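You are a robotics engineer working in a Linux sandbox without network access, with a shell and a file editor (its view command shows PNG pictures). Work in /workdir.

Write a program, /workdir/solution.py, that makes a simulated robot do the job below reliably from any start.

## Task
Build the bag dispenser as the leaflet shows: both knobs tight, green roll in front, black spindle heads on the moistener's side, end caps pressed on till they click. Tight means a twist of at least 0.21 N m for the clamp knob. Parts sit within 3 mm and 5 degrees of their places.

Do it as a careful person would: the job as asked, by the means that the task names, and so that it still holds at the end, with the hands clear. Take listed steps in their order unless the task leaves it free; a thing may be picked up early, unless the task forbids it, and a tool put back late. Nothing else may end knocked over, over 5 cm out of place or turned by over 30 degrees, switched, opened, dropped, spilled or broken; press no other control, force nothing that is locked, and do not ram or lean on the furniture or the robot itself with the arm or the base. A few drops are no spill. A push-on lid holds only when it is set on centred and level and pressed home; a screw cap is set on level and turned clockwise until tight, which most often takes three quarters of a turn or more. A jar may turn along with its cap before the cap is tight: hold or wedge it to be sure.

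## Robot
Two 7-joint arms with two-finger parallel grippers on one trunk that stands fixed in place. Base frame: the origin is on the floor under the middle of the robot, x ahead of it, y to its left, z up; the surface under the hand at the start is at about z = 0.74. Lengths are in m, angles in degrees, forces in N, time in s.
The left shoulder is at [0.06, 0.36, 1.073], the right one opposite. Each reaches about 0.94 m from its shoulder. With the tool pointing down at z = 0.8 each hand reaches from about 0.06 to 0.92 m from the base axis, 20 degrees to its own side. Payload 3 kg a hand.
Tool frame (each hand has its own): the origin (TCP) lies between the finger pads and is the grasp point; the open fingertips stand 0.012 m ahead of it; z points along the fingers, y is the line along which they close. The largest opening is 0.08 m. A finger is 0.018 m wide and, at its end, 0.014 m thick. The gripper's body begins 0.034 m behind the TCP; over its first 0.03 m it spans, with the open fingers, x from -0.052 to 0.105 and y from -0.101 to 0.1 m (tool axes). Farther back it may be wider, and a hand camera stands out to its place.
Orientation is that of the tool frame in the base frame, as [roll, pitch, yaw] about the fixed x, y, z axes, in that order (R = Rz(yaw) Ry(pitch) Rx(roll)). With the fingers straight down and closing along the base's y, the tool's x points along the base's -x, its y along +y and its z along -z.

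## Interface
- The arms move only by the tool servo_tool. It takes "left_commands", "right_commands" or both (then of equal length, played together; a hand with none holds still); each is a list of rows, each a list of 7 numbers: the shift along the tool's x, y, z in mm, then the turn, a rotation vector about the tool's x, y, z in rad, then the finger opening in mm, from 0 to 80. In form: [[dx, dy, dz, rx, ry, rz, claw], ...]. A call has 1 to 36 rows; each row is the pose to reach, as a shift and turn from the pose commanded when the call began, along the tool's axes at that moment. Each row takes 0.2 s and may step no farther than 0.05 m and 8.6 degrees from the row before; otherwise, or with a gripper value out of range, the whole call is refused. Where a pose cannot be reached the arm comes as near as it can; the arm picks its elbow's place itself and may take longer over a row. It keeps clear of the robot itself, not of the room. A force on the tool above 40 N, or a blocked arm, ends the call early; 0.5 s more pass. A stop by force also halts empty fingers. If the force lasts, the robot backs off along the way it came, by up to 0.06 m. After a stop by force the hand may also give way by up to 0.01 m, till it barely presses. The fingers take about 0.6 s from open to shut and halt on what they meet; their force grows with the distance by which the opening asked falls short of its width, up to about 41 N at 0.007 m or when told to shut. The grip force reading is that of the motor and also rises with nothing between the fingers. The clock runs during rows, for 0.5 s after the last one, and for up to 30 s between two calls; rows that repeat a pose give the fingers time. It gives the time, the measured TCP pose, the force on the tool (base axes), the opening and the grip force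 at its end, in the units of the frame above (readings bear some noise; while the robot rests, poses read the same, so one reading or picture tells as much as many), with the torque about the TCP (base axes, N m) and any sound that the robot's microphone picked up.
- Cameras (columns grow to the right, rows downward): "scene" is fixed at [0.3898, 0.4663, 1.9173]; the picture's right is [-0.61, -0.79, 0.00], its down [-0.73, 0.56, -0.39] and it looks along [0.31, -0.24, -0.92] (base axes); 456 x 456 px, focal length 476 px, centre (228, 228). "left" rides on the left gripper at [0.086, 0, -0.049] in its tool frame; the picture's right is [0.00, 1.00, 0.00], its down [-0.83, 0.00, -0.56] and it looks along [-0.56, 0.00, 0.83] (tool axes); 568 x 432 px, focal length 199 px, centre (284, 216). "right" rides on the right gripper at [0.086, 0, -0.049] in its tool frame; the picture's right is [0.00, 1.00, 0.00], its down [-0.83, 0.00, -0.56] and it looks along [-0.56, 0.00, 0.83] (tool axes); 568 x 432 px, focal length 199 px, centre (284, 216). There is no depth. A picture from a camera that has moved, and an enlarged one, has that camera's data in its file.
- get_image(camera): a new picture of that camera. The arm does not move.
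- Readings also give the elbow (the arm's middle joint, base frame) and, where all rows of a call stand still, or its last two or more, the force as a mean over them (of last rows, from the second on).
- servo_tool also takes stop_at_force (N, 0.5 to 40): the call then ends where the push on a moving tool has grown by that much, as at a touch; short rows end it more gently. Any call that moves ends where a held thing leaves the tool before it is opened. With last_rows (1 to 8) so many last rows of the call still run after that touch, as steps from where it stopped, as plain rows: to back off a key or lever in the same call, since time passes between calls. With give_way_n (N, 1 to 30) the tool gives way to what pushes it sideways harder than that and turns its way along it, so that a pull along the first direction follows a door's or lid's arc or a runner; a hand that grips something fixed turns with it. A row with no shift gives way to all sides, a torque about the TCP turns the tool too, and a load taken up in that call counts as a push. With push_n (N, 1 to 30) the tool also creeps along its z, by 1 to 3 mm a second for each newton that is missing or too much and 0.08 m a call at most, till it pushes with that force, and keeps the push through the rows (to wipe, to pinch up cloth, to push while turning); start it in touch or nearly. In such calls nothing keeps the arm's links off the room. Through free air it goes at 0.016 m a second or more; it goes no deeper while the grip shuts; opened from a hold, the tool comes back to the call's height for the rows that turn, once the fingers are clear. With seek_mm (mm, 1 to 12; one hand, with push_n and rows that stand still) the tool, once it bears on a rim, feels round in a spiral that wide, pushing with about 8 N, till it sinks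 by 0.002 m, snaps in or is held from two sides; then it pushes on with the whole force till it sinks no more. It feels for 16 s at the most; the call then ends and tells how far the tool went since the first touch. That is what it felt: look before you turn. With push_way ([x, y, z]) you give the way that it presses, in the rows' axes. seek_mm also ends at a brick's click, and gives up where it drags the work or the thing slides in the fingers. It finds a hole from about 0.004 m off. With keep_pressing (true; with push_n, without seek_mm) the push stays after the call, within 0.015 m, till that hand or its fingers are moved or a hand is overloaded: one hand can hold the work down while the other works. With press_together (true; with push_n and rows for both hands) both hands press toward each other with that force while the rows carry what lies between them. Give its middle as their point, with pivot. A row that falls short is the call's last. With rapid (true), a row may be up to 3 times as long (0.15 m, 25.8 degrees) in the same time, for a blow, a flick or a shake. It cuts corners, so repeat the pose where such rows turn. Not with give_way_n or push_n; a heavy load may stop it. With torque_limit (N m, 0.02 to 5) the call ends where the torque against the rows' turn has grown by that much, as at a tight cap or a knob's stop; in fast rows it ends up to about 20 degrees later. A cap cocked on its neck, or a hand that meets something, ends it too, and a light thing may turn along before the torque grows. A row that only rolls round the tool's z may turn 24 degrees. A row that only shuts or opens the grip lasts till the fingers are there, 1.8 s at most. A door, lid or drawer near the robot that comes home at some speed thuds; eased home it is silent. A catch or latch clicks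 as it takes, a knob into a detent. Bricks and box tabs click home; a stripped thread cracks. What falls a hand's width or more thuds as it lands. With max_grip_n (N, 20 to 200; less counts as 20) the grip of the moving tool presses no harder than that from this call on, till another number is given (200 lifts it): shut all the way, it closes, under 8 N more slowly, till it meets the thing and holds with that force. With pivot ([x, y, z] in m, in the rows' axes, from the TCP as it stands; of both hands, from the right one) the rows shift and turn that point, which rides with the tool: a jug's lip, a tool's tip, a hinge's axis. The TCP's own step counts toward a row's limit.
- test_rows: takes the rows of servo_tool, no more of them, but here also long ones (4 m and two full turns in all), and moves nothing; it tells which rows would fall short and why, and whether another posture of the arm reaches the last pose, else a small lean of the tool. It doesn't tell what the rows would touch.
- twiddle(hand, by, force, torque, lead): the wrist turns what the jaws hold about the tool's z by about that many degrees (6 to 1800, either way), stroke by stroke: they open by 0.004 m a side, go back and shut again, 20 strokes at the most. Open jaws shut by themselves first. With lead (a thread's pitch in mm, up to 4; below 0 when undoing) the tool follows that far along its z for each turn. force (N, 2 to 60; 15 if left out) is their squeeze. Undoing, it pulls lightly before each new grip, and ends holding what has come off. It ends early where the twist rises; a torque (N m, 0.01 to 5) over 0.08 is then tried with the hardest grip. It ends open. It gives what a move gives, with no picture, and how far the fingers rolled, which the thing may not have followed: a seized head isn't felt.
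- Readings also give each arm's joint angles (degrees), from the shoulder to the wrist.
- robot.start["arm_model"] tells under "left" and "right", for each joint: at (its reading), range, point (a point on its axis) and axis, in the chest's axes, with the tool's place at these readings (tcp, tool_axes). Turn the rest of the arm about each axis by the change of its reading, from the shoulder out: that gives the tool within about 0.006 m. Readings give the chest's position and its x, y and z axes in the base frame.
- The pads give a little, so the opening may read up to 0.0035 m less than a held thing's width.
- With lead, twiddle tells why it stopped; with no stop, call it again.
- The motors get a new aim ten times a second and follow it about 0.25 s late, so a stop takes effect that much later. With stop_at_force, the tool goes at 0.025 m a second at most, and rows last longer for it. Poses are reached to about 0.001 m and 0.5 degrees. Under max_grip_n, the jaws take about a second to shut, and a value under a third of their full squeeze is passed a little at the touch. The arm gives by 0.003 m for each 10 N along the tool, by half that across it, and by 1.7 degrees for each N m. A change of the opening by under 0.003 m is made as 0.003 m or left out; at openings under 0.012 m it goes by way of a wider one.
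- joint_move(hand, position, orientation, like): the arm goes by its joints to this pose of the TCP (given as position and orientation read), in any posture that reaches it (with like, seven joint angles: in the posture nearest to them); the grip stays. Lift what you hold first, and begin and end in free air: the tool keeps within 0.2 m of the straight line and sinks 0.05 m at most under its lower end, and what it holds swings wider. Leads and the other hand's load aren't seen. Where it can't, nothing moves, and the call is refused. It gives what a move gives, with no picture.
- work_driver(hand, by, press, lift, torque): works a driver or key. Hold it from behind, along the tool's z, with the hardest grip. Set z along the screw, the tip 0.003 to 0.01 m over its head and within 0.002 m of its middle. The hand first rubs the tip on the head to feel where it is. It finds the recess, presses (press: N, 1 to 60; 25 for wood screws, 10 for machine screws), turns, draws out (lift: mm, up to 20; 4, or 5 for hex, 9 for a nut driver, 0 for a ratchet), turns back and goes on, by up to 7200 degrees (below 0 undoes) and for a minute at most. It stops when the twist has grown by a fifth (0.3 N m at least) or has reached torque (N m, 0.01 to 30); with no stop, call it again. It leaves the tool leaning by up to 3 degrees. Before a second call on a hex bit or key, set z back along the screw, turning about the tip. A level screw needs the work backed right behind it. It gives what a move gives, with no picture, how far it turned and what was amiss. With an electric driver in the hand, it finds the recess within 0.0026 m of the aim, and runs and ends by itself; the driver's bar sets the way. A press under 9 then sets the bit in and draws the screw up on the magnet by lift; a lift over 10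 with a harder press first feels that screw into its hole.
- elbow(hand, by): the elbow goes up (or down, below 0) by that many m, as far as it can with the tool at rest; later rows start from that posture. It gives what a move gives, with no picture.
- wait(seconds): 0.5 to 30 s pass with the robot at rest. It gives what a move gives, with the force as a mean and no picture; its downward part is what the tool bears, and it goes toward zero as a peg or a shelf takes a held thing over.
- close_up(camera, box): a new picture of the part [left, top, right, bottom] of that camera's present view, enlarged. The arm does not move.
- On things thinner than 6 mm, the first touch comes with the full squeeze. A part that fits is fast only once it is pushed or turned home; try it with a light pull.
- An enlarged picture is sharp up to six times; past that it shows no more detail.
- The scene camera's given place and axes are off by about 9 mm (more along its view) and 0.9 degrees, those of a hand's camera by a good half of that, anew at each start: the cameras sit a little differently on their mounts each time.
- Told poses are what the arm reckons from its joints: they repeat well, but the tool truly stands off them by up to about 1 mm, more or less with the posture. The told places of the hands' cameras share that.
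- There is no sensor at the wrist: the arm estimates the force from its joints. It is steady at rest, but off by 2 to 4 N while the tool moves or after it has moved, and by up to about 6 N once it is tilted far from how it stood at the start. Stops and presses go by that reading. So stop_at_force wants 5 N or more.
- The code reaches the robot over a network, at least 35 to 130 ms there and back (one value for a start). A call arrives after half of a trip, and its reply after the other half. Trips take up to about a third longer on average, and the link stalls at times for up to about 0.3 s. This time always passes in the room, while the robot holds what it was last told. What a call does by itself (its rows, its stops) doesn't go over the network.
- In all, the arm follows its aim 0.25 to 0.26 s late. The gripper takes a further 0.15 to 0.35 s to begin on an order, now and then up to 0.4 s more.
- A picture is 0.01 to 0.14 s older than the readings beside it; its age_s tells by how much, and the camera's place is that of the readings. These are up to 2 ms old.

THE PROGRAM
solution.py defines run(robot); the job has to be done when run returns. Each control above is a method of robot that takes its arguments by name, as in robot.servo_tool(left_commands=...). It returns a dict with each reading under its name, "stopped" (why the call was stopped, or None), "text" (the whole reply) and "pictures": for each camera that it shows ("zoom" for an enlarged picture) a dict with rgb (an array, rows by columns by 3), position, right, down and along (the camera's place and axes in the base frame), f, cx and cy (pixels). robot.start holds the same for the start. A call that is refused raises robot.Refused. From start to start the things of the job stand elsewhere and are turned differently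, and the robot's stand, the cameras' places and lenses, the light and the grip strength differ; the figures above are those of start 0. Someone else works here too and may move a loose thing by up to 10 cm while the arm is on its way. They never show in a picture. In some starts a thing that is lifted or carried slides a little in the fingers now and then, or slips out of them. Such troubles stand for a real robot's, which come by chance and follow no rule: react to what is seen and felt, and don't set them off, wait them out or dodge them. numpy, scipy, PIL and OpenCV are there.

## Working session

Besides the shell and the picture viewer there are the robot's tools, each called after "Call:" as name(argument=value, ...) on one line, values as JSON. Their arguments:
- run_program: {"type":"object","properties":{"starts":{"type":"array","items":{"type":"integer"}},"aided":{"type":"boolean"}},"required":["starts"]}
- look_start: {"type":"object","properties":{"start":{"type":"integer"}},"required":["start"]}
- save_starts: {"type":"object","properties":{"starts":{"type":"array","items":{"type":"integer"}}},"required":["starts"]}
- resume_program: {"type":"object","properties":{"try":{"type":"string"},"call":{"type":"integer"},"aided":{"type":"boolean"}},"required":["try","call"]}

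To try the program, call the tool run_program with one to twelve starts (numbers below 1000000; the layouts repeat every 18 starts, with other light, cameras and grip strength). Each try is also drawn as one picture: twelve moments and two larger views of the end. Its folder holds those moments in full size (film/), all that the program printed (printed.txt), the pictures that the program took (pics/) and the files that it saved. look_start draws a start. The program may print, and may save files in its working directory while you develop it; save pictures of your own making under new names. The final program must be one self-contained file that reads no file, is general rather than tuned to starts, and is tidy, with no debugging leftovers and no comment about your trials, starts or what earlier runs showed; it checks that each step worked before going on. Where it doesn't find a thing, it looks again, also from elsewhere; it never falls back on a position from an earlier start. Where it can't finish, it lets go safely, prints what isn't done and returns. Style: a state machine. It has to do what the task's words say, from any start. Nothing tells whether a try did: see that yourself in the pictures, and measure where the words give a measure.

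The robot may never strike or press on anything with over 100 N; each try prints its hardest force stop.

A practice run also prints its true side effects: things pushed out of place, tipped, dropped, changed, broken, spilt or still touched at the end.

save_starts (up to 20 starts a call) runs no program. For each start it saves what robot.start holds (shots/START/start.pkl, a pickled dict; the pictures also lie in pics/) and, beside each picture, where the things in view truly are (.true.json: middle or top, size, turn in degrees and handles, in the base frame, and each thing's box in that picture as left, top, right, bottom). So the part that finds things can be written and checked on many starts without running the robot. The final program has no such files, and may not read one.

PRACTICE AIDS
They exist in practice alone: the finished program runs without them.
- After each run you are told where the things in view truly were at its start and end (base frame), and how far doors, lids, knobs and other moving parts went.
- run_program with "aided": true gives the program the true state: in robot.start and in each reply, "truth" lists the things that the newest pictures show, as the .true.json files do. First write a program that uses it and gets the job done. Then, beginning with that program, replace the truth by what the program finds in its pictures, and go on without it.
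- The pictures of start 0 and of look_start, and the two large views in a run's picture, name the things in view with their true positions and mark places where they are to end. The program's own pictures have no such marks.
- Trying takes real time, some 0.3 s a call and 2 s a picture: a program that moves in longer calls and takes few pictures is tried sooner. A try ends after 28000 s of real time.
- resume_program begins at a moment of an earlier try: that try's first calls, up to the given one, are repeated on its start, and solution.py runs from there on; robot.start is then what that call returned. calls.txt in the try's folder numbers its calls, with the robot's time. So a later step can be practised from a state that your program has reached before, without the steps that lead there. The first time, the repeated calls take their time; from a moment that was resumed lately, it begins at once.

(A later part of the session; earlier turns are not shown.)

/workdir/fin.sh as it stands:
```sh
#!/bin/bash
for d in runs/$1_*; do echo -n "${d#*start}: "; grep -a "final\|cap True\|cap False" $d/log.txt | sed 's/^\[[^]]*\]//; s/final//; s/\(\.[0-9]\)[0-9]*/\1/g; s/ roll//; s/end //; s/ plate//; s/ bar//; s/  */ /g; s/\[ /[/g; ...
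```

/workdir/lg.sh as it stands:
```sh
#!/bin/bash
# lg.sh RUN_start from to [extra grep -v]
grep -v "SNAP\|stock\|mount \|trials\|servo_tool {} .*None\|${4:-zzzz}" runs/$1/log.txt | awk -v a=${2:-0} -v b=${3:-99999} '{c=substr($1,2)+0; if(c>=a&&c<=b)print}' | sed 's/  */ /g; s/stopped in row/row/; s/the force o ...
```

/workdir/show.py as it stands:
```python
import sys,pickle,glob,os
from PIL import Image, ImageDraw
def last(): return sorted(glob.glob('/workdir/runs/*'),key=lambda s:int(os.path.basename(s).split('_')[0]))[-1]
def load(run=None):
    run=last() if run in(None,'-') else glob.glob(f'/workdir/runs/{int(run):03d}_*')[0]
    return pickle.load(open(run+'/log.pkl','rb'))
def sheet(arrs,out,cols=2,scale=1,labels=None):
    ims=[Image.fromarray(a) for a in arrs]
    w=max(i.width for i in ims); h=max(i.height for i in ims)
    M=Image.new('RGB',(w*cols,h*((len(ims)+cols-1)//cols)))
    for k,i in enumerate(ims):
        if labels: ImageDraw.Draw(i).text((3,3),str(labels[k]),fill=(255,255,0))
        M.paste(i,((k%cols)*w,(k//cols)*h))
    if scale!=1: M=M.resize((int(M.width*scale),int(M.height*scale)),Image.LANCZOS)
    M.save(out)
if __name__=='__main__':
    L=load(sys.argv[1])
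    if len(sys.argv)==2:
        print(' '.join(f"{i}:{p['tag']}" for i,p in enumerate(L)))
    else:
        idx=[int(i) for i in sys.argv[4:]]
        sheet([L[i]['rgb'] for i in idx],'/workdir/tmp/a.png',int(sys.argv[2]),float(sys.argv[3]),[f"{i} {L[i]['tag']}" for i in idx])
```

Call:
run_program(starts=[158,159,160,161,162,163])

```text
start 158: the program ran to its end; ended at 2032 s after 972 calls; force stops 0; side effects: none; picture: runs/068_start158/film.png
truly, at the start (base frame, m): dispenser base middle [0.802, 0.014, 0.754], turned 95.0 degrees; dispenser cheek middle [0.878, -0.238, 0.782], turned 86.0 degrees; dispenser cheek middle [0.849, 0.282, 0.782], turned 9.0 degrees; green produce roll middle [0.637, 0.27, 0.765], turned 160.0 degrees; roll spindle middle [0.643, -0.357, 0.766], turned -144.0 degrees; red produce roll middle [0.723, 0.32, 0.765], turned -180.0 degrees; roll spindle middle [0.693, -0.324, 0.766], turned -144.0 degrees; tongue bar middle [0.792, 0.487, 0.771], turned -91.0 degrees; notice plate middle [0.848, 0.486, 0.785], turned -91.0 degrees; finger moistener middle [0.849, -0.366, 0.756], turned -75.0 degrees; clamp knob middle [0.599, -0.126, 0.755], turned -95.0 degrees; clamp knob middle [0.678, -0.172, 0.755], turned -87.0 degrees; end cap middle [0.647, 0.502, 0.751], turned -152.0 degrees; end cap middle [0.628, 0.459, 0.751], turned -175.0 degrees; spindle rest middle [0.661, -0.33, 0.754], turned -56.0 degrees; plate block middle [0.82, 0.486, 0.75], turned -91.0 degrees
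truly, at the end (base frame, m): dispenser base middle [0.667, 0.041, 0.754], turned -89.0 degrees; dispenser cheek middle [0.669, -0.05, 0.79], turned -90.0 degrees; dispenser cheek middle [0.665, 0.132, 0.79], turned 90.0 degrees; green produce roll middle [0.63, 0.042, 0.792], turned -178.0 degrees; roll spindle middle [0.631, 0.038, 0.795], turned -178.0 degrees; red produce roll middle [0.703, 0.043, 0.792], turned 2.0 degrees; roll spindle middle [0.703, 0.039, 0.795], turned 2.0 degrees; tongue bar middle [0.595, 0.04, 0.828], turned -89.0 degrees; notice plate middle [0.739, 0.041, 0.842], turned -88.0 degrees; finger moistener middle [0.608, -0.077, 0.764], turned -27.0 degrees; clamp knob middle [0.669, -0.074, 0.768], turned -113.0 degrees; clamp knob middle [0.664, 0.156, 0.768], turned -136.0 degrees; end cap middle [0.628, 0.117, 0.795], turned -178.0 degrees; end cap middle [0.7, 0.118, 0.795], turned 3.0 degrees; bread bag roll middle [0.674, -0.687, 0.762], turned 0.0 degrees; spindle rest middle [0.661, -0.331, 0.754], turned -56.0 degrees
The dispenser is built.

start 159: the program ran to its end; ended at 1626 s after 750 calls; force stops 0; side effects: none; picture: runs/068_start159/film.png
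truly, at the start (base frame, m): dispenser base middle [0.761, 0.071, 0.754], turned -179.0 degrees; dispenser cheek middle [0.69, -0.113, 0.782], turned -64.0 degrees; dispenser cheek middle [0.881, 0.225, 0.782], turned 88.0 degrees; green produce roll middle [0.635, 0.328, 0.765], turned -174.0 degrees; roll spindle middle [0.635, -0.393, 0.766], turned 173.0 degrees; red produce roll middle [0.723, 0.322, 0.765], turned 179.0 degrees; roll spindle middle [0.694, -0.403, 0.766], turned 173.0 degrees; tongue bar middle [0.808, 0.389, 0.771], turned -103.0 degrees; notice plate middle [0.863, 0.376, 0.785], turned -103.0 degrees; finger moistener middle [0.829, -0.451, 0.756], turned -42.0 degrees; clamp knob middle [0.647, -0.226, 0.755], turned -17.0 degrees; clamp knob middle [0.786, -0.275, 0.755], turned -103.0 degrees; end cap middle [0.68, 0.467, 0.751], turned 177.0 degrees; end cap middle [0.673, 0.417, 0.751], turned 168.0 degrees; spindle rest middle [0.666, -0.386, 0.754], turned -99.0 degrees; plate block middle [0.835, 0.382, 0.75], turned -103.0 degrees
truly, at the end (base frame, m): dispenser base middle [0.657, 0.033, 0.754], turned -88.0 degrees; dispenser cheek middle [0.654, 0.124, 0.79], turned 92.0 degrees; dispenser cheek middle [0.661, -0.058, 0.79], turned -89.0 degrees; green produce roll middle [0.622, 0.031, 0.792], turned 2.0 degrees; roll spindle middle [0.694, 0.031, 0.795], turned -172.0 degrees; red produce roll middle [0.694, 0.034, 0.792], turned 3.0 degrees; roll spindle middle [0.622, 0.03, 0.795], turned -178.0 degrees; tongue bar middle [0.586, 0.03, 0.828], turned -87.0 degrees; notice plate middle [0.73, 0.035, 0.842], turned -87.0 degrees; finger moistener middle [0.6, -0.086, 0.764], turned -23.0 degrees; clamp knob middle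 [0.662, -0.082, 0.768], turned -13.0 degrees; clamp knob middle [0.653, 0.148, 0.768], turned -155.0 degrees; end cap middle [0.619, 0.109, 0.795], turned 96.0 degrees; end cap middle [0.69, 0.11, 0.795], turned 3.0 degrees; spindle rest middle [0.666, -0.386, 0.754], turned -99.0 degrees; bread bag roll middle [0.674, -0.737, 0.762], turned 0.0 degrees
The dispenser is built.

start 160: the program ran to its end; ended at 1764 s after 842 calls; force stops 0; side effects: none; picture: runs/068_start160/film.png
truly, at the start (base frame, m): dispenser base middle [0.793, 0.034, 0.754], turned -10.0 degrees; dispenser cheek middle [0.846, -0.181, 0.782], turned 96.0 degrees; dispenser cheek middle [0.928, 0.228, 0.782], turned -74.0 degrees; green produce roll middle [0.593, 0.34, 0.765], turned 177.0 degrees; roll spindle middle [0.609, -0.274, 0.766], turned 177.0 degrees; red produce roll middle [0.784, 0.277, 0.765], turned -173.0 degrees; roll spindle middle [0.669, -0.28, 0.766], turned 177.0 degrees; tongue bar middle [0.86, 0.486, 0.771], turned -55.0 degrees; notice plate middle [0.905, 0.518, 0.785], turned -55.0 degrees; finger moistener middle [0.792, -0.306, 0.756], turned -42.0 degrees; clamp knob middle [0.605, -0.057, 0.755], turned 5.0 degrees; clamp knob middle [0.699, -0.161, 0.755], turned -97.0 degrees; end cap middle [0.586, 0.443, 0.751], turned 165.0 degrees; end cap middle [0.659, 0.544, 0.751], turned 178.0 degrees; spindle rest middle [0.64, -0.265, 0.754], turned -95.0 degrees
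truly, at the end (base frame, m): dispenser base middle [0.644, 0.124, 0.754], turned -92.0 degrees; dispenser cheek middle [0.642, 0.033, 0.79], turned -93.0 degrees; dispenser cheek middle [0.647, 0.215, 0.79], turned 87.0 degrees; green produce roll middle [0.609, 0.126, 0.792], turned -2.0 degrees; roll spindle middle [0.609, 0.123, 0.795], turned -180.0 degrees; red produce roll middle [0.681, 0.123, 0.792], turned 179.0 degrees; roll spindle middle [0.681, 0.12, 0.795], turned 179.0 degrees; tongue bar middle [0.573, 0.128, 0.828], turned -91.0 degrees; notice plate middle [0.717, 0.121, 0.842], turned -91.0 degrees; finger moistener middle [0.58, 0.01, 0.764], turned -28.0 degrees; clamp knob middle [0.641, 0.009, 0.768], turned -16.0 degrees; clamp knob middle [0.647, 0.239, 0.768], turned -133.0 degrees; end cap middle [0.682, 0.199, 0.795], turned 3.0 degrees; end cap middle [0.61, 0.202, 0.795], turned 178.0 degrees; bread bag roll middle [0.674, -0.637, 0.762], turned 0.0 degrees; snack bag roll middle [0.674, -0.712, 0.762], turned 0.0 degrees
While trying to set the cheeks on the base: the cheek is not where it was thought to be.
While trying to set the cheeks on the base: the cheek does not go into its place.
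The dispenser is built.

start 161: the program ran to its end; ended at 1693 s after 765 calls; force stops 0; side effects: none; picture: runs/068_start161/film.png
truly, at the start (base frame, m): dispenser base middle [0.722, 0.026, 0.754], turned -12.0 degrees; dispenser cheek middle [0.851, -0.202, 0.782], turned 22.0 degrees; dispenser cheek middle [0.874, 0.224, 0.782], turned 84.0 degrees; green produce roll middle [0.635, 0.375, 0.765], turned 176.0 degrees; roll spindle middle [0.646, -0.336, 0.766], turned -169.0 degrees; red produce roll middle [0.639, 0.243, 0.765], turned 142.0 degrees; roll spindle middle [0.705, -0.327, 0.766], turned -169.0 degrees; tongue bar middle [0.893, 0.451, 0.771], turned -106.0 degrees; notice plate middle [0.947, 0.436, 0.785], turned -106.0 degrees; finger moistener middle [0.867, -0.367, 0.756], turned -154.0 degrees; clamp knob middle [0.608, -0.197, 0.755], turned -72.0 degrees; clamp knob middle [0.714, -0.135, 0.755], turned -92.0 degrees; end cap middle [0.782, 0.439, 0.751], turned 160.0 degrees; end cap middle [0.725, 0.475, 0.751], turned -172.0 degrees; spindle rest middle [0.674, -0.32, 0.754], turned -81.0 degrees
truly, at the end (base frame, m): dispenser base middle [0.656, 0.137, 0.754], turned -93.0 degrees; dispenser cheek middle [0.652, 0.046, 0.79], turned -94.0 degrees; dispenser cheek middle [0.66, 0.228, 0.79], turned 86.0 degrees; green produce roll middle [0.62, 0.14, 0.792], turned 178.0 degrees; roll spindle middle [0.62, 0.137, 0.795], turned 178.0 degrees; red produce roll middle [0.693, 0.137, 0.792], turned -2.0 degrees; roll spindle middle [0.692, 0.133, 0.795], turned 177.0 degrees; tongue bar middle [0.584, 0.141, 0.828], turned -92.0 degrees; notice plate middle [0.728, 0.132, 0.842],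 turned -92.0 degrees; finger moistener middle [0.59, 0.025, 0.764], turned -97.0 degrees; clamp knob middle [0.661, 0.252, 0.768], turned -94.0 degrees; clamp knob middle [0.651, 0.022, 0.768], turned -99.0 degrees; end cap middle [0.623, 0.216, 0.795], turned 178.0 degrees; end cap middle [0.695, 0.212, 0.795], turned 108.0 degrees; bread bag roll middle [0.674, -0.687, 0.762], turned 0.0 degrees; spindle rest middle [0.674, -0.32, 0.754], turned -81.0 degrees
While trying to turn the base toward the robot: there is no place to which a hand can bring the red roll.
While trying to hang the rolls on their spindles: the green roll is not where it was thought to be.
The dispenser is built.

start 162: the program ran to its end; ended at 1579 s after 778 calls; force stops 0; side effects: none; picture: runs/068_start162/film.png
truly, at the start (base frame, m): dispenser base middle [0.756, 0.109, 0.754], turned -5.0 degrees; dispenser cheek middle [0.857, -0.126, 0.782], turned -49.0 degrees; dispenser cheek middle [0.913, 0.34, 0.782], turned 88.0 degrees; green produce roll middle [0.632, 0.389, 0.765], turned -177.0 degrees; roll spindle middle [0.664, -0.306, 0.766], turned -178.0 degrees; red produce roll middle [0.717, 0.39, 0.765], turned -164.0 degrees; roll spindle middle [0.724, -0.306, 0.766], turned -178.0 degrees; tongue bar middle [0.9, 0.507, 0.771], turned -102.0 degrees; notice plate middle [0.954, 0.496, 0.785], turned -102.0 degrees; finger moistener middle [0.816, -0.339, 0.756], turned -91.0 degrees; clamp knob middle [0.651, -0.091, 0.755], turned -1.0 degrees; clamp knob middle [0.704, -0.175, 0.755], turned -112.0 degrees; end cap middle [0.601, 0.556, 0.751], turned -156.0 degrees; end cap middle [0.823, 0.528, 0.751], turned -178.0 degrees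; spindle rest middle [0.694, -0.294, 0.754], turned -90.0 degrees; plate block middle [0.927, 0.501, 0.75], turned -102.0 degrees
truly, at the end (base frame, m): dispenser base middle [0.659, 0.09, 0.754], turned -91.0 degrees; dispenser cheek middle [0.658, -0.001, 0.79], turned -92.0 degrees; dispenser cheek middle [0.661, 0.181, 0.79], turned 88.0 degrees; green produce roll middle [0.623, 0.09, 0.792], turned 179.0 degrees; roll spindle middle [0.695, 0.086, 0.795], turned 180.0 degrees; red produce roll middle [0.695, 0.091, 0.792], turned 179.0 degrees; roll spindle middle [0.623, 0.088, 0.795], turned -180.0 degrees; tongue bar middle [0.588, 0.092, 0.828], turned -90.0 degrees; notice plate middle [0.731, 0.087, 0.842], turned -91.0 degrees; finger moistener middle [0.597, -0.025, 0.764], turned -79.0 degrees; clamp knob middle [0.658, -0.025, 0.768], turned -19.0 degrees; clamp knob middle [0.661, 0.205, 0.768], turned -159.0 degrees; end cap middle [0.696, 0.165, 0.795], turned 5.0 degrees; end cap middle [0.624, 0.167, 0.795], turned 179.0 degrees; bread bag roll middle [0.674, -0.637, 0.762], turned 0.0 degrees; snack bag roll middle [0.674, -0.712, 0.762], turned 0.0 degrees
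The dispenser is built.

start 163: the program ran to its end; ended at 1746 s after 847 calls; force stops 0; side effects: none; picture: runs/068_start163/film.png
truly, at the start (base frame, m): dispenser base middle [0.703, 0.084, 0.754], turned 57.0 degrees; dispenser cheek middle [0.834, -0.138, 0.782], turned -90.0 degrees; dispenser cheek middle [0.923, 0.15, 0.782], turned -3.0 degrees; green produce roll middle [0.622, 0.349, 0.765], turned 150.0 degrees; roll spindle middle [0.673, -0.312, 0.766], turned 177.0 degrees; red produce roll middle [0.727, 0.343, 0.765], turned 170.0 degrees; roll spindle middle [0.732, -0.317, 0.766], turned 177.0 degrees; tongue bar middle [0.825, 0.456, 0.771], turned -97.0 degrees; notice plate middle [0.881, 0.449, 0.785], turned -97.0 degrees; finger moistener middle [0.843, -0.246, 0.756], turned 41.0 degrees; clamp knob middle [0.67, -0.179, 0.755], turned 97.0 degrees; clamp knob middle [0.679, -0.119, 0.755], turned -100.0 degrees; end cap middle [0.759, 0.434, 0.751], turned -173.0 degrees; end cap middle [0.722, 0.531, 0.751], turned -169.0 degrees; spindle rest middle [0.703, -0.302, 0.754], turned -95.0 degrees
truly, at the end (base frame, m): dispenser base middle [0.679, 0.08, 0.754], turned -88.0 degrees; dispenser cheek middle [0.683, -0.011, 0.79], turned -89.0 degrees; dispenser cheek middle [0.677, 0.171, 0.79], turned 91.0 degrees; green produce roll middle [0.644, 0.08, 0.792], turned 2.0 degrees; red produce roll middle [0.715, 0.081, 0.792], turned -178.0 degrees; roll spindle middle [0.644, 0.077, 0.795], turned -177.0 degrees; tongue bar middle [0.608, 0.079, 0.828], turned -88.0 degrees; notice plate middle [0.752, 0.082, 0.842], turned -88.0 degrees; finger moistener middle [0.623, -0.038, 0.764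], turned 88.0 degrees; clamp knob middle [0.676, 0.195, 0.768], turned 52.0 degrees; clamp knob middle [0.683, -0.035, 0.768], turned -102.0 degrees; end cap middle [0.641, 0.156, 0.795], turned -178.0 degrees; end cap middle [0.713, 0.157, 0.795], turned -179.0 degrees; bread bag roll middle [0.674, -0.637, 0.762], turned 0.0 degrees; snack bag roll middle [0.674, -0.712, 0.762], turned 0.0 degrees; freezer sticker box middle [0.809, -0.633, 0.77], turned -87.0 degrees
The dispenser is built.
```

```bash
cd /workdir; ./fin.sh 068; grep -a -n "TROUBLE" runs/068_start160/log.txt runs/068_start161/log.txt
```

```text
158:  cap True -0.2 cap True -1.7 cheek[-0.1 1.2 0.6] cheek[-0.1 -0.3 -0.3] knob[-0.0 -0.1 -0.4] knob[0.1 -0.1 -0.8] red[-0.9 -0.1 0.7] spindle[0.5 0.6 -0.6] cap[-0.2 -1.3 2.7] green[-1.3 -0.4 0.3] spindle[0.2 0.0 -0.3] cap[-1.3 -0.2 3.3] notice[0.5 0.0 -0.0] tongue[0.2 0.4 0.2] moistener[0.6 -0.2 0.2]
159:  cap True -0.1 cap True -2.7 cheek[0.3 0.8 0.7] cheek[-0.0 0.1 0.2] knob[0.5 -0.3 -0.6] knob[1.0 -0.4 -0.0] red[0.3 -0.1 0.4] spindle[0.5 0.3 -1.1] cap[0.1 -1.0 2.5] green[0.8 0.9 1.0] spindle[-0.3 0.0 -0.0] cap[-1.5 0.7 3.0] notice[-0.0 -0.1 -0.] tongue[0.8 0.9 0.7] moistener[0.3 -1.0 0.7]
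160:  cap True -1.3 cap True -2.4 cheek[-0.4 0.7 0.1] cheek[0.0 -0.3 0.0] knob[0.0 -0.0 -0.6] knob[0.5 -0.1 -0.2] red[-0.5 -0.7 0.4] spindle[0.5 0.2 -0.8] cap[-0.6 -1.0 3.1] green[-0.2 0.3 0.2] spindle[-0.1 0.3 -0.0] cap[-1.6 0.4 3.2] notice[-0.3 -0.0 -0.1] tongue[0.2 0.7 0.5] moistener[-0.3 0.2 0.5]
161:  cap True -1.5 cap True -2.6 cheek[-0.2 0.8 0.0] cheek[0.0 -0.5 0.1] knob[-0.1 -0.2 -0.2] knob[0.6 -0.6 -0.2] red[-0.3 -0.4 0.7] spindle[0.1 0.1 -0.5] cap[-1.0 -1.6 3.3] green[-0.4 0.3 0.3] spindle[-0.1 0.4 -0.0] cap[-2.2 -0.1 3.2] notice[1.1 -0.1 0.0] tongue[0.4 0.2 -0.1] moistener[-0.3 0.4 0.5]
162:  cap True -1.2 cap True -2.5 cheek[-0.3 0.5 0.1] cheek[-0.0 -0.7 0.0] knob[-0.3 0.2 -0.5] knob[0.4 -0.5 -0.4] red[-1.6 -0.9 0.3] spindle[0.4 0.1 -0.8] cap[-0.8 -1.4 3.2] green[1.0 0.0 0.3] spindle[0.0 -0.1 -0.1] cap[-1.5 -0.1 3.5] notice[0.5 -0.1 0.] tongue[0.0 0.9 0.6] moistener[-0.6 0.2 0.0]
163:  cap True 0.0 cap True -1.7 cheek[-1.7 0.1 0.2] cheek[-0.0 -0.1 0.3] knob[-0.2 -0.3 0.4] knob[0.6 -0.1 -0.1] red[-0.5 -1.1 0.3] spindle[-0.3 -0.0 0.0] cap[0.9 -0.8 1.3] green[-0.8 0.0 0.3] spindle[-0.7 -0.0 0.7] cap[-0.8 -0.2 1.6] notice[-0.2 0.2 0.1] tongue[-0.7 1.2 1.1] moistener[-1.5 0.4 0.4]
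runs/068_start160/log.txt:66:[106 211s v29] TROUBLE CHEEKS the cheek is not where it was thought to be
runs/068_start160/log.txt:132:[230 453s v67] TROUBLE CHEEKS the cheek does not go into its place
runs/068_start161/log.txt:34:[35 100s v12] TROUBLE BASE there is no place to which a hand can bring the red roll
runs/068_start161/log.txt:196:[438 1099s v122] TROUBLE ROLLS the green roll is not where it was thought to be
```

```bash
cd /workdir && W=190 ./lg.sh 068_start160 85 300; echo ------; W=190 ./lg.sh 068_start161 15 110
```

```text
[87 177s v24] measure left base 0.94 [-0.74 0.85 0. ] [0. 0. -0.81]
[89 180s v25] measure left base 0.87 [-0.66 -0.5 0. ] [0. 0. 0.34]
[92 186s v25] haul 1 (1, 0) left 90 0.0 [-7.6 15.1 4.2] 7.5 [736.5 31.9 766.2] [179.8 -0.1 -159.8]
[94 189s v25] missed [1.86 -6.24 -0.5 ] [-0.4 0. 0. ] chest axes: [[1.0, 0.0, 0.0], [0.0, 1.0, 0.0], [0.0, 0.0, 1.0]]
[96 190s v26] measure left base 0.88 [-4.08 1.42 0. ] [0. 0. -0.16]
[98 194s v27] measure left base 0.95 [0.55 0.27 0. ] [0. 0. -0.22]
[101 202s v27] haul 4 (0, -1) left 0 0.0 [-2.1 2.2 -4.4] 7.4 [645.5 10.2 767.5] [180. 0. 90.4]
[104 205s v28] measure left base 0.95 [0.78 -0.32 0. ] [0. 0. -0.92]
[104 205s v28] STATE BASE
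[104 205s v28] STATE CHEEKS
[104 205s v28] take cheek left [921. 254. 815.] [-169. 24.6 -159.3] [646.1 63. 823. ] [-180. 25. 179.2]
[106 211s v29] measure left cheek 0.08 [0. 0. 0.] [0. 0. 0.]
[106 211s v29] TROUBLE CHEEKS the cheek is not where it was thought to be
[106 211s v29] STATE RECOVER
[109 218s v29] STATE SURVEY
[132 283s v40] examine cheek 0.68 [988.7 267.8 740.6] [-0.1 0.1 -74.8]
[139 303s v43] examine end cap 0.9 [585.9 442.5 751.8] [-0.1 0.1 -107.5]
[139 303s v43] STATE BASE
[139 303s v43] STATE CHEEKS
[139 303s v43] take cheek right [848.4 -209.2 815. ] [-180. 12. -174.] [645.7 64.1 823. ] [180. 12. -0.4]
[141 311s v44] measure right cheek 0.77 [0.23 -0.13 0. ] [0. 0. -0.19]
[142 315s v44] right servo_tool {'stop_at_force': 15} [849. -209.2 814.5] [-179.8 12. -174.1] F [2.3 -0.5 2.1] M [-0.1 0.23 0.12] w 33.1 0.1 | None {}
[148 321s v45] measure right cheek held 0.76 [0.14 -0.92 -0.27] [-0.11 -0.09 -0.03]
[152 329s v47] sight base 0.61 [0.35 0.03 0.17] [0.02 0.09 -0.22] cheek 0.78 [0.02 -0.32 0.14] [0.02 0.02 0.1 ]
[158 333s v49] sight base 0.68 [0.04 -0.07 0.29] [-0.01 0.04 0.12] cheek 0.81 [-0.06 0.19 -0.02] [0.06 -0.05 -0.1 ]
[163 342s v49] right servo_tool {'stop_at_force': 8} [646.4 63.7 823.1] [-179.9 11.8 -0.7] F [-1.4 0.1 5.1] M [-0.35 0.14 0.08] w 5.0 36.6 | None {}
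[163 342s v49] short [-0.15 -0.15 -0.29]
[167 345s v51] sight base 0.70 [-0.58 -0.01 -0.31] [-0.08 0.1 -0.05] cheek 0.64 [-0.15 -0.33 -1.59] [0.06 -0.1 -0.1 ]
[167 345s v51] left cheek [0.42 -0.28 -0.92]
[167 345s v51] take cheek left [935.7 253.3 815. ] [147.5 -21.5 28.4] [701.8 188.6 822.7] [179.9 -25.1 179.5]
[172 363s v52] measure left cheek 0.8 [0.43 -0.29 -0. ] [0. 0. 0.08]
[173 368s v52] left servo_tool {'stop_at_force': 15} [935.8 252. 815.7] [147.2 -21.4 28.9] F [2.3 0.8 1.1] M [-0.06 0.25 0.05] w 32.6 0.0 | None {}
[179 373s v53] measure left cheek held 0.63 [0.34 2.63 4.01] [3.19 -0.06 -0.05]
[183 383s v55] sight base 0.79 [1.45 0.71 -0.37] [0.03 0.06 0.02] cheek 0.56 [-0.03 0.22 0.48] [1.61 -0. 0.05]
[189 388s v57] sight base 0.77 [0.09 0.43 -0.22] [0.03 0.05 0.04] cheek 0.61 [-0.04 -0.03 -0.32] [1.76 0.03 0.02]
[195 392s v59] sight base 0.74 [0.09 -0.39 -0.31] [0.05 0.08 0.1 ] cheek 0.60 [-0. -0.31 -0.09] [0.49 -0. 0.04]
[200 399s v59] left servo_tool {'stop_at_force': 8} [695.4 187. 844.1] [179.1 -18. 180. ] F [1.5 1.4 0.1] M [0.06 0.15 0.01] w 5.0 37.0 | row 8 (left hand): touch
[200 399s v59] short [-0.03 -0.18 18.8 ]
[201 411s v59] left servo_tool {'push_n': 10, 'seek_mm': 3, 'push_way': [-0.3090169943749474, -0.014938546482922758, 0.9509391868129377]} [698. 186.9 834.6] [173.2 -23. -178. ] F [1.9 2.2 0.
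[204 413s v61] sight base 0.75 [-0.07 0.04 -0.24] [0.07 0.08 -0.04] cheek 0.62 [0.09 2.12 1.2 ] [1.57 -0.05 -0.02]
[208 415s v63] sight base 0.76 [0.1 -0.09 -0.06] [0.03 0.08 0.01] cheek 0.61 [-0.07 -0.35 0.02] [-0.02 0.04 0.03]
[213 421s v63] left servo_tool {'stop_at_force': 8} [695.4 186.2 844.5] [179.7 -16.6 179.4] F [1.8 2.1 -0.9] M [-0.01 -0.22 0.11] w 5.0 37.2 | row 6 (left hand): touch
[213 421s v63] short [0.7 0.11 18.84]
[214 432s v63] left servo_tool {'push_n': 10, 'seek_mm': 3, 'push_way': [-0.28568836740497355, -0.005017742338732567, 0.9583094380163972]} [698.4 187.6 834.6] [172.9 -21.2 -174.9] F [0.4 1.5
[217 434s v65] sight base 0.76 [0.13 0.23 -0.32] [0.03 0.04 -0.12] cheek 0.60 [0.08 2.11 1.22] [1.53 -0.04 -0. ]
[223 438s v67] sight base 0.74 [-0.04 0.01 -0.29] [0.02 -0. -0.06] cheek 0.60 [-0.07 -0.14 0. ] [-0.04 0.04 0.01]
[228 444s v67] left servo_tool {'stop_at_force': 8} [696. 186.9 844.7] [179.8 -15.3 179.7] F [1.7 1.3 0.8] M [0.02 0. 0.11] w 5.0 36.9 | row 7 (left hand): touch
[228 444s v67] short [-0.09 0.28 19.32]
[229 451s v67] left servo_tool {'push_n': 10, 'seek_mm': 3, 'push_way': [-0.263873049965373, -0.0033669337178041723, 0.9645515420439245]} [697.6 186. 835.6] [173.9 -20.3 -178.7] F [2.5 2.4 1
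[230 453s v67] TROUBLE CHEEKS the cheek does not go into its place
[230 453s v67] STATE RECOVER
[232 459s v68] measure left cheek held 0.68 [0.26 0.88 -0.17] [0.56 -0.15 -0.07]
[237 464s v68] left servo_tool {'stop_at_force': 7} [750.5 424.3 817.9] [-179.7 -14.4 179.2] F [2.5 0.6 -0.3] M [0.14 -0.13 0.03] w 5.0 37.0 | None {}
[240 468s v69] measure left cheek 0.65 [-0.11 -0.47 0. ] [0. 0. 0.04]
[241 471s v69] STATE SURVEY
[258 505s v77] STATE BASE
[258 505s v77] STATE CHEEKS
[258 505s v77] take cheek left [702.4 424.9 815. ] [180. 0. 179.3] [646.6 188.7 823. ] [180. 0. 179.6]
[260 522s v78] measure left cheek 0.59 [0.1 0.49 0. ] [0. 0. 0.14]
[261 526s v78] left servo_tool {'stop_at_force': 15} [702.4 425.1 815.3] [-180. 0.2 179.5] F [-0.3 0.8 2.9] M [-0.14 0. 0.21] w 33.0 0.1 | None {}
[267 532s v79] measure left cheek held 0.82 [0.42 5.82 -0.28] [0.4 -0.19 -0.04]
[270 538s v81] sight base 0.73 [0.25 -0.47 0.07] [0.03 0.08 -0.25] cheek 0.87 [-0.24 0.17 0.52] [-0.1 0.11 0.04]
[276 543s v83] sight base 0.76 [0.05 0.02 0.04] [0.04 0.13 0.08] cheek 0.87 [0.01 0.02 0.01] [0.01 0. -0. ]
[281 552s v83] left servo_tool {'stop_at_force': 8} [652.4 188.7 822.6] [179.7 0.3 179.6] F [1.7 1.2 -1.2] M [-0.17 -0.17 0.19] w 5.0 37.3 | row 18 (left hand): touch
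[281 552s v83] short [-0.54 0.54 -0.37]
[285 556s v85] sight base 0.69 [-0.02 0.14 0.28] [0.06 0.17 0.02] cheek 0.80 [0.54 -0.55 -0.65] [0.06 0.08 0.16]
[285 556s v85] left cheek [-0.52 0.43 -0.93]
[285 556s v85] STATE KNOBS
[285 556s v85] take knob right [604.7 -56.4 770. ] [180. 0. -105.] [644.7 10.8 789.9] [-180. 0.2 -105.6]
[288 566s v86] measure right knob 0.79 [0.23 -0.68 0. ] [0. 0. 0.]
[289 570s v86] right servo_tool {'stop_at_force': 15} [604.6 -56.9 769.7] [179.5 -0.1 -105. ] F [-1. 0.2 2.8] M [-0.16 -0.15 0.14] w 46.0 0.1 | None {}
[295 576s v87] measure right knob held 0.7 [0.34 0.52 -0.09] [-0.7 0.18 0. ]
[298 579s v89] sight base 0.71 [-0.43 0.73 -0.05] [-0.04 -0.01 -0.25] knob 0.64 [-0.07 -0.25 0.25] [-0.24 0.11 0. ]
------
[19 42s v8] STATE BASE
[19 42s v8] route 30 ['cheek', 'red roll'] [722.5 26.1 740. ] [0. 0. -12.]
[19 42s v8] take cheek left [851.1 198. 815. ] [180. 12. 174.4] [757.1 526.9 815. ] [180. 12. 174.4]
[21 75s v9] measure left cheek 0.91 [-0.47 -0.36 -0. ] [0. 0. 0.02]
[22 79s v9] left servo_tool {'stop_at_force': 15} [851.4 198. 815.2] [180. 12. 174.3] F [0.4 0.2 1.1] M [0.09 0.11 -0.03] w 33.3 0.0 | None {}
[25 82s v10] measure left cheek held 0.79 [0.28 -1.11 -0.66] [0.05 -0.06 0.17]
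[27 90s v11] measure left cheek held 0.85 [-0.05 0.33 -0.03] [0.11 0.04 0.03]
[32 96s v11] left servo_tool {'stop_at_force': 7} [756.6 527.5 815.1] [180. 12.2 174.3] F [-1.2 0.4 0.4] M [-0.12 0.3 0.08] w 4.9 48.3 | None {}
[35 100s v12] measure left cheek 0.84 [0.48 0.02 0. ] [0. 0. 0.09]
[35 100s v12] STATE BASE
[35 100s v12] route 30 ['red roll'] [722.5 26.1 740. ] [0. 0. -12.]
[35 100s v12] TROUBLE BASE there is no place to which a hand can bring the red roll
[35 100s v12] STATE RECOVER
[38 108s v12] STATE SURVEY
[55 144s v20] STATE BASE
[55 144s v20] route 22 ['red roll'] [722.3 26. 740. ] [0. 0. -11.9]
[55 144s v20] take red roll left [638.9 242.7 770.8] [-180. 0. 51.7] [851. 275.8 770.6] [165. 0. 51.7]
[57 163s v21] measure left red roll 0.55 [0.37 -0.09 0. ] [0. 0. -0.16]
[58 167s v21] left servo_tool {'stop_at_force': 15} [638.7 243. 771.3] [179.8 0.1 51.5] F [-1.1 1.8 1.1] M [-0.11 0.09 -0.06] w 65.9 0.1 | None {}
[64 174s v22] measure left red roll held 0.56 [-0.15 -0.1 0.9 ] [-0. -0.16 0.03]
[66 178s v23] measure left red roll held 0.63 [0.1 -0.05 -0.03] [-0. -0.1 0.05]
[71 184s v23] left servo_tool {'stop_at_force': 7} [852.5 275.7 770.6] [165. -0.3 51.7] F [0.2 1.5 4.2] M [-0.24 0.4 -0.09] w 50.7 47.9 | None {}
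[74 188s v24] measure left red roll 0.45 [0.05 2.34 0. ] [0. 0. 0.76]
[74 188s v24] STATE BASE
[74 188s v24] route 22 [] [722.3 26. 740. ] [0. 0. -11.9]
[76 192s v25] measure left base 0.84 [0.65 0.21 0. ] [0. 0. -0.22]
[79 200s v25] haul 6 (-1, 0) left 270 0.0 [3.3 2.8 9.1] 7.4 [524. 66.7 771.2] [179.6 0.2 78.6]
[81 204s v25] missed [0.54 -3.01 5.37] [0.4 0.3 0. ] chest axes: [[1.0, 0.0, -0.0001], [0.0, 1.0, 0.0], [0.0001, 0.0, 1.0]]
[83 205s v26] measure left base 0.82 [2.45 -0.88 -0. ] [0. 0. 0.08]
[85 209s v27] measure left base 0.65 [0.1 -1.17 0. ] [0. 0. 0.12]
[88 219s v27] haul 3 (0, -1) left 0 0.0 [-7.4 3. 5.9] 7.4 [544.7 133.9 768.7] [-180. 0. 153.4]
[91 223s v28] measure left base 0.76 [1.24 0.86 0. ] [0. 0. -0.64]
[93 225s v29] measure left base 0.78 [-0.14 0.05 0. ] [0. 0. 0.02]
[96 235s v29] haul 3 (0, -1) left 0 0.0 [-7.9 3.8 4. ] 7.4 [583.2 190.5 767.8] [180. 0.1 138.4]
[99 238s v30] measure left base 0.7 [-0.95 0.73 0. ] [0. 0. -0.73]
[101 240s v31] measure left base 0.71 [0.07 0.14 -0. ] [0. 0. 0.06]
[104 248s v31] haul 5 (0, -1) left 0 0.0 [1.1 4. -6. ] 7.4 [675.9 255.4 768.2] [180. -0.2 112.9]
[107 252s v32] measure left base 0.61 [1.33 1.16 -0. ] [0. 0. -0.8]
[109 255s v33] measure left base 0.9 [-2.66 0.13 0. ] [0. 0. -0.31]
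```

```bash
cd /workdir && cat off.py && cat src/g_base.py && python3 off.py 68.160 3 .75 55 58 59 60 61 63
```

```text
# offline helpers: exec the sources, load logged views
import glob,os,sys,pickle,json,types
exec(''.join(open(f).read() for f in sorted(glob.glob('/workdir/src/*.py'))))
exec(open('/workdir/dev/hooks.py').read())
from show import sheet
TOP=[c for c in list(globals().values()) if isinstance(c,type) and issubclass(c,World)][-1]
def rundir(r):
    if r in(None,'-'):return sorted(glob.glob('/workdir/runs/*'),key=lambda s:int(os.path.basename(s).split('_')[0]))[-1]
    r=str(r).split('.')
    return sorted(glob.glob(f'/workdir/runs/{int(r[0]):03d}_*'+(f'start{r[1]}' if r[1:] else '')))[0]
def fake(start=0):
    rb=types.SimpleNamespace(start=pickle.load(open(f'/workdir/shots/{start}/start.pkl','rb')));return TOP(rb)
def views(r,ids,w=None,restore=True):
    w=w or fake();out=[]
    for i in ids:
        d=pickle.load(open(f'{rundir(r)}/v/{i:03d}.pkl','rb'));a=getattr(w,d['name']);a.pose=d['tool'];a.opening=d['opening']
        if restore:
            a.mount=d['mount'];a.table_tone=d['tone'];w.things=[Part(KINDS[n],p) for n,p,h in d['things']]
            for t,(n,p,h) in zip(w.things,d['things']):t.holder=h and getattr(w,h)
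        v=View(a,dict(rgb=d['rgb'],f=d['f'],cx=d['c'][0]+.5,cy=d['c'][1]+.5));v.id=i;out.append(v)
    return w,out
def draw(v,things,r=10):
    im=v.rgb.copy()
    for t in things:
        p=apply(t.pose,t.shape.seen_from(apply(inv(t.pose),v.camera[:3,3]))[0]);px,_,ok=v.shows(p,things)
        for u in px[ok]:cv2.circle(im,(int(u[0]*16),int(u[1]*16)),r,(255,0,255),-1,cv2.LINE_AA,4)
    return im
def over(vs,things,cols=2,scale=1,out='/workdir/tmp/a.png'):sheet([draw(v,things) for v in vs],out,cols,scale,[v.id for v in vs])
def truth(s):
    T={}
    for c in ['scene','left','right']:
        for t in json.load(open(f'/workdir/shots/{s%18}/pics/000_{c}.true.json'))['things']:T[(t['name'],tuple(t['centre']))]=t
    return list(T.values())
if __name__=='__main__':
    # off.py RUN cols scale [raw] ids..  : logged views with the model as it stood when each was taken
    raw='raw' in sys.argv;ids=[int(a) for a in sys.argv[4:] if a!='raw'];ims=[]
    for i in ids:
        w,(v,)=views(sys.argv[1],[i]);ims.append(v.rgb if raw else draw(v,w.things))
    sheet(ims,'/workdir/tmp/a.png',int(sys.argv[2]),float(sys.argv[3]),ids)
COL=dict(table=(90,60,40),grey=(220,220,220),black=(60,60,160),wood=(200,170,90),green=(0,200,0),blue=(0,200,255),red=(255,0,0),orange=(255,140,0))
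def maskim(v):
    im=np.zeros_like(v.rgb)
    for k,c in COL.items():im[v.masks[k]]=c
    im[~v.past_hand]//=3
    return im
def true_world(s):
    w=fake(s%18);w.top=TableTop(.552,-.5,.65)
    for t in truth(s):
        n,c,y=t['name'],t['centre'],t['yaw'];F=flat(c[0],c[1],y)
        k={'dispenser base':(BASE,drawn(0,0,0)),'dispenser cheek':(CHEEK,drawn(-28.5,0,0)),'clamp knob':(KNOB,drawn(0,0,0)),'roll spindle':(SPINDLE,drawn(0,-63,26,90) if np.cos(np.radians(y))>0 else drawn(0,63,26,-90)),
           'red produce roll':(RED_ROLL,drawn(0,0,25.8,90)),'green produce roll':(GREEN_ROLL,drawn(0,0,25.8,90)),'finger moistener':(MOISTENER,drawn(0,0,0)),'end cap':(CAP,drawn(0,0,11.2,90)),
           'spindle rest':(REST,drawn(0,0,0)),'tongue bar':(FULL_BLOCK,drawn(0,28,0))}.get(n)
        if k:w.things.append(Part(k[0],F@k[1]))
    w.things.append(Part(LEAFLET,flat(.96,-.05,0)@LEAFLET.rests[0][0]))
    w.base=w.all_of(BASE)[0]
    if w.all_of(FULL_BLOCK):
        n=len(w.things);w.unpack(Part(REST,np.eye(4)),w.all_of(FULL_BLOCK)[0]);w.things=w.things[:-3]
    return w


# ---------------------------------------------------------------- turning the base to face the robot

FACING, STEP_TURN, STEP_LENGTH, AXLE = -90.0, 5.0, 0.015, 0.145
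BEST_PLACE = np.array([0.665, 0.04])
FIXTURES = (LEAFLET, REST, BLOCK, NOTICE, TONGUE, SPINDLE)
ELBOW_ROOM = Shape(30)
ELBOW_ROOM.rod((0, 0, 55), (0, 0, 100), 100)
Step = collections.namedtuple("Step", "x y turns stud move")


class Route:
    """A way for the base to a place where both hands can work on it with its front toward the robot.

    A hand lifts one stud a little; the base then trails on its far edge like a cart on its axle.
    """

    def __init__(self, world):
        self.world, self.yaw = world, heading(world.base.pose[:3, 0])
        others = [thing for thing in world.things if thing is not world.base]
        self.fixed = footprints([thing for thing in others if thing.kind in FIXTURES])
        self.movable = footprints([thing for thing in others if thing.kind not in FIXTURES])
        self.plate = np.stack(np.meshgrid(np.linspace(-0.142, 0.142, 21), np.linspace(-0.088, 0.088, 13), [0]), -1).reshape(-1, 3)
        self.offsets = functools.cache(self.offsets)

    def offsets(self, turns):
        cells = np.round(self.plate @ rot(Z, self.yaw + turns * STEP_TURN).T / CELL).astype(int)
        return cells[:, 0] * self.fixed.shape[1] + cells[:, 1]

    def pose(self, step):
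        return flat(step.x, step.y, self.yaw + step.turns * STEP_TURN)

    def rooms(self, step):
        row, column = round((step.x - AREA[0][0]) / CELL), round((step.y - AREA[0][1]) / CELL)
        cells = self.offsets(step.turns) + row * self.fixed.shape[1] + column
        return self.fixed.take(cells, mode="clip").min(), self.movable.take(cells, mode="clip").min()

    def askew(self, step):
        return abs(wrap(self.yaw + step.turns * STEP_TURN - FACING))

    def will_do(self, step, slack=0.0):
        """Facing the robot, well on the table, and with its back within the left hand's reach."""
        return (self.askew(step) < 3 + 300 * slack and step.x > self.world.top.front + 0.095 - slack and step.y < 0.14 + slack
                and math.hypot(step.x + 0.012, 0.36 - step.y) < 0.775 + slack)

    def inset(self, step):
        """How far the studs, pins and ring keep from the table's edge, on which they can catch."""
        yaw = math.radians(self.yaw + step.turns * STEP_TURN)
        cos, sin = math.cos(yaw), math.sin(yaw)
        nearest = min(-STUD * abs(cos) - 4, -83 * abs(cos) - 24 * abs(sin) - 3, RING[0] * cos - RING[1] * sin - 24.5)
        return step.x + nearest * MM - self.world.top.front

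    def stretch(self, step, stud):
        """How far a stud is from the nearer shoulder."""
        yaw, arm = math.radians(self.yaw + step.turns * STEP_TURN), stud * STUD * MM
        return math.hypot(step.x + arm * math.cos(yaw) - 0.06, abs(step.y + arm * math.sin(yaw)) - 0.36)

    def following(self, step):
        yaw = math.radians(self.yaw + step.turns * STEP_TURN)
        for stud, move in itertools.product((1, -1), ((1, 0), (-1, 0), (0, 1), (0, -1))):
            ahead = STEP_LENGTH * move[0] - stud * AXLE
            axle = step.x + ahead * math.cos(yaw), step.y + ahead * math.sin(yaw)
            after = yaw + math.radians(STEP_TURN) * move[1]
            cos, sin = stud * math.cos(after), stud * math.sin(after)
            x, y = axle[0] + AXLE * cos, axle[1] + AXLE * sin
            on_table = min(x - 0.035, axle[0] - 0.088 * abs(sin) - 0.006) > self.world.top.front and abs(y) < 0.3
            following = Step(x, y, step.turns + move[1], stud, move)
            if on_table and max(self.stretch(step, stud), self.stretch(following, stud)) < 0.78:
                yield following

    def plan(self, stud=0):
        """The steps from where the base is; none if it may stay. Loose parts may lie in their way."""
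        start = Step(*self.world.base.pose[:2, 3], 0, stud, None)
        if self.will_do(start, 0.006):
            return []
        margins = np.minimum(0.012, np.array(self.rooms(start)) - CELL / 2)
        queue, seen, order = [(0.0, 0, 0.0, (start,), False)], set(), itertools.count(1)
        while queue:
            _, _, cost, steps, arrived = heapq.heappop(queue)
            last = steps[-1]
            key = round(last.x / 0.008), round(last.y / 0.008), last.turns, last.stud
            if arrived:
                return list(steps[1:])
            if key in seen or abs(last.turns) * STEP_TURN > 280:
                continue
            seen.add(key)
            if self.will_do(last):
                total = cost + 3 * math.hypot(last.x - BEST_PLACE[0], 0.6 * (last.y - BEST_PLACE[1]))
                heapq.heappush(queue, (total, next(order), total, steps, True))
            for step in self.following(last):
                fixed, movable = self.rooms(step)
                if fixed >= margins[0]:
                    tightness = 1 + 100 * max(0.0, 0.03 - min(fixed, movable)) + 0.5 * (self.inset(step) < 0.008)
                    total = (cost + (0.022 if step.move[1] else 0.015) * tightness + 0.12 * (movable < margins[1])
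                             + 0.4 * (step.stud != last.stud) + 0.08 * (step.move != last.move))
                    heapq.heappush(queue, (total + 0.008 * self.askew(step), next(order), total, steps + (step,), False))
        raise Trouble("there is no way to turn the base toward the robot")

    def swept(self, steps):
        """The room that the base and the hand on its stud take up along some steps."""
        return [(shape, self.pose(step) @ drawn(x * step.stud, 0, 0)) for step in steps for shape, x in ((BASE.shape, 0), (ELBOW_ROOM, STUD))]

    def in_the_way(self, steps):
        base = self.world.base
        return [thing for thing in self.world.things if thing is not base and thing.kind not in FIXTURES
                and min(clearance(base.shape, self.pose(step), thing.shape, thing.pose) for step in steps)
                < min(0.006, clearance(base.shape, base.pose, thing.shape, thing.pose) - 3 * MM)]


class Hauler(Handler):
    stud = 0

    def stud_tool(self, pose, stud, angle, height=26):
        """The tool on a stud of the base, turned by an angle against the base."""
        return posture(apply(pose, np.array([stud * STUD, 0, height]) * MM), heading(pose[:3, 0]) + angle)

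    def steps_followed(self, arm, angle, route, leg):
        """The leading steps through which one grip on a stud can go."""
        tool = self.stud_tool(self.base.pose, leg[0].stud, angle)
        if arm.strain(tool) > 1 or self.room(arm, tool, 0.024, [self.base]) < 0.006:
            return []
        for count, step in enumerate(leg):
            before, tool = tool, self.stud_tool(route.pose(step), step.stud, angle)
            if (arm.strain(tool) > 1 or abs(arm.turn_of(tool) - arm.turn_of(before)) > 90
                    or self.room(arm, tool, 0.024, [self.base]) < 0.006):
                return leg[:count]
        return leg

    def haul(self, route, steps):
        """Takes a stud and leads the base through a run of like steps; gives the number of steps done.

        The stud creeps out along the pads, so the fingers close as nearly as they can along the way it goes.
        """
        stud, move = steps[0].stud, steps[0].move
        run = list(itertools.takewhile(lambda step: (step.stud, step.move) == (stud, move), steps[:7]))
        insets = [route.inset(step) for step in run]
        climbs = min(insets) < 0.025 and insets[-1] >= insets[0]
        options = []
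        for arm, angle in itertools.product(self.arms, range(0, 360, 15)):
            skew = abs(wrap(angle - 90 * move[0], 180))
            leg = self.steps_followed(arm, angle, route, run[:3] if climbs or skew > 15 else run)
            distance, turn = gap(arm.pose, self.stud_tool(self.base.pose, stud, angle))
            if leg:
                options.append((skew / 20 + distance * 4 + turn / 100 - len(leg), skew, arm, angle, leg))
        if not options:
            tool = self.stud_tool(self.base.pose, stud, 0)
            self.set_aside(min(self.loose(CHEEK), key=lambda cheek: gap(cheek.pose, tool)[0]), route.swept(steps))
            return 0
        _, skew, arm, angle, leg = min(options, key=lambda option: option[0])
        self.visit(arm, shifted(self.stud_tool(self.base.pose, stud, angle), 0.04 * Z), 24)
        if not self.measure(arm, self.base, ROUGH):
            raise Lost(self.base)
        tool = self.stud_tool(self.base.pose, stud, angle)
        arm.move(tool, step=0.015)
        arm.set_claw(0)
        if not 0.004 < arm.opening < 0.011:
            raise Lost(self.base)
        tools = [tool] + [self.stud_tool(route.pose(step), stud, angle) for step in leg]
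        tools[-1] = shifted(tools[-1], 1.5 * MM * unit(tools[-1][:3, 3] - tools[-2][:3, 3]))
        corners = [tool] + [shifted(corner, (0.011 if climbs else 0.007) * Z) for corner in tools] + [tools[-1]]
        pace = 0.004 if climbs or skew > 15 else 0.01
        reply = arm.play([pose for a, b in zip(corners, corners[1:]) for pose in arm.between(a, b, pace)], tool)
        log('   haul', len(leg), move, arm.name, angle, skew, arm.force, round(arm.opening*1000,1), P(arm.pose))  # DEV
        self.base.pose = route.pose(leg[-1])
        arm.set_claw(24)
        arm.move(shifted(arm.pose, 0.04 * Z), step=0.015)
        if reply["stopped"] or not self.measure(arm, self.base, WIDE):
            raise Lost(self.base)
        return len(leg)

    def square_base(self):
        """Follows a route for as long as the base keeps to it; tells whether the base is in place."""
        route = Route(self)
        steps = route.plan(self.stud)
        if not steps:
            return True
        blockers = route.in_the_way(steps)
        log('route', len(steps), [b.kind.name for b in blockers], P(self.base.pose))  # DEV
        if blockers:
            self.set_aside(blockers[0], route.swept(steps))
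        while steps and not blockers:
            count = self.haul(route, steps)
            if not count:
                break
            distance, askew = gap(self.base.pose, route.pose(steps[count - 1]))
            self.stud, steps = steps[0].stud, steps[count:]
            if distance > 0.007 or askew > 2.5:
                break
        return False
```

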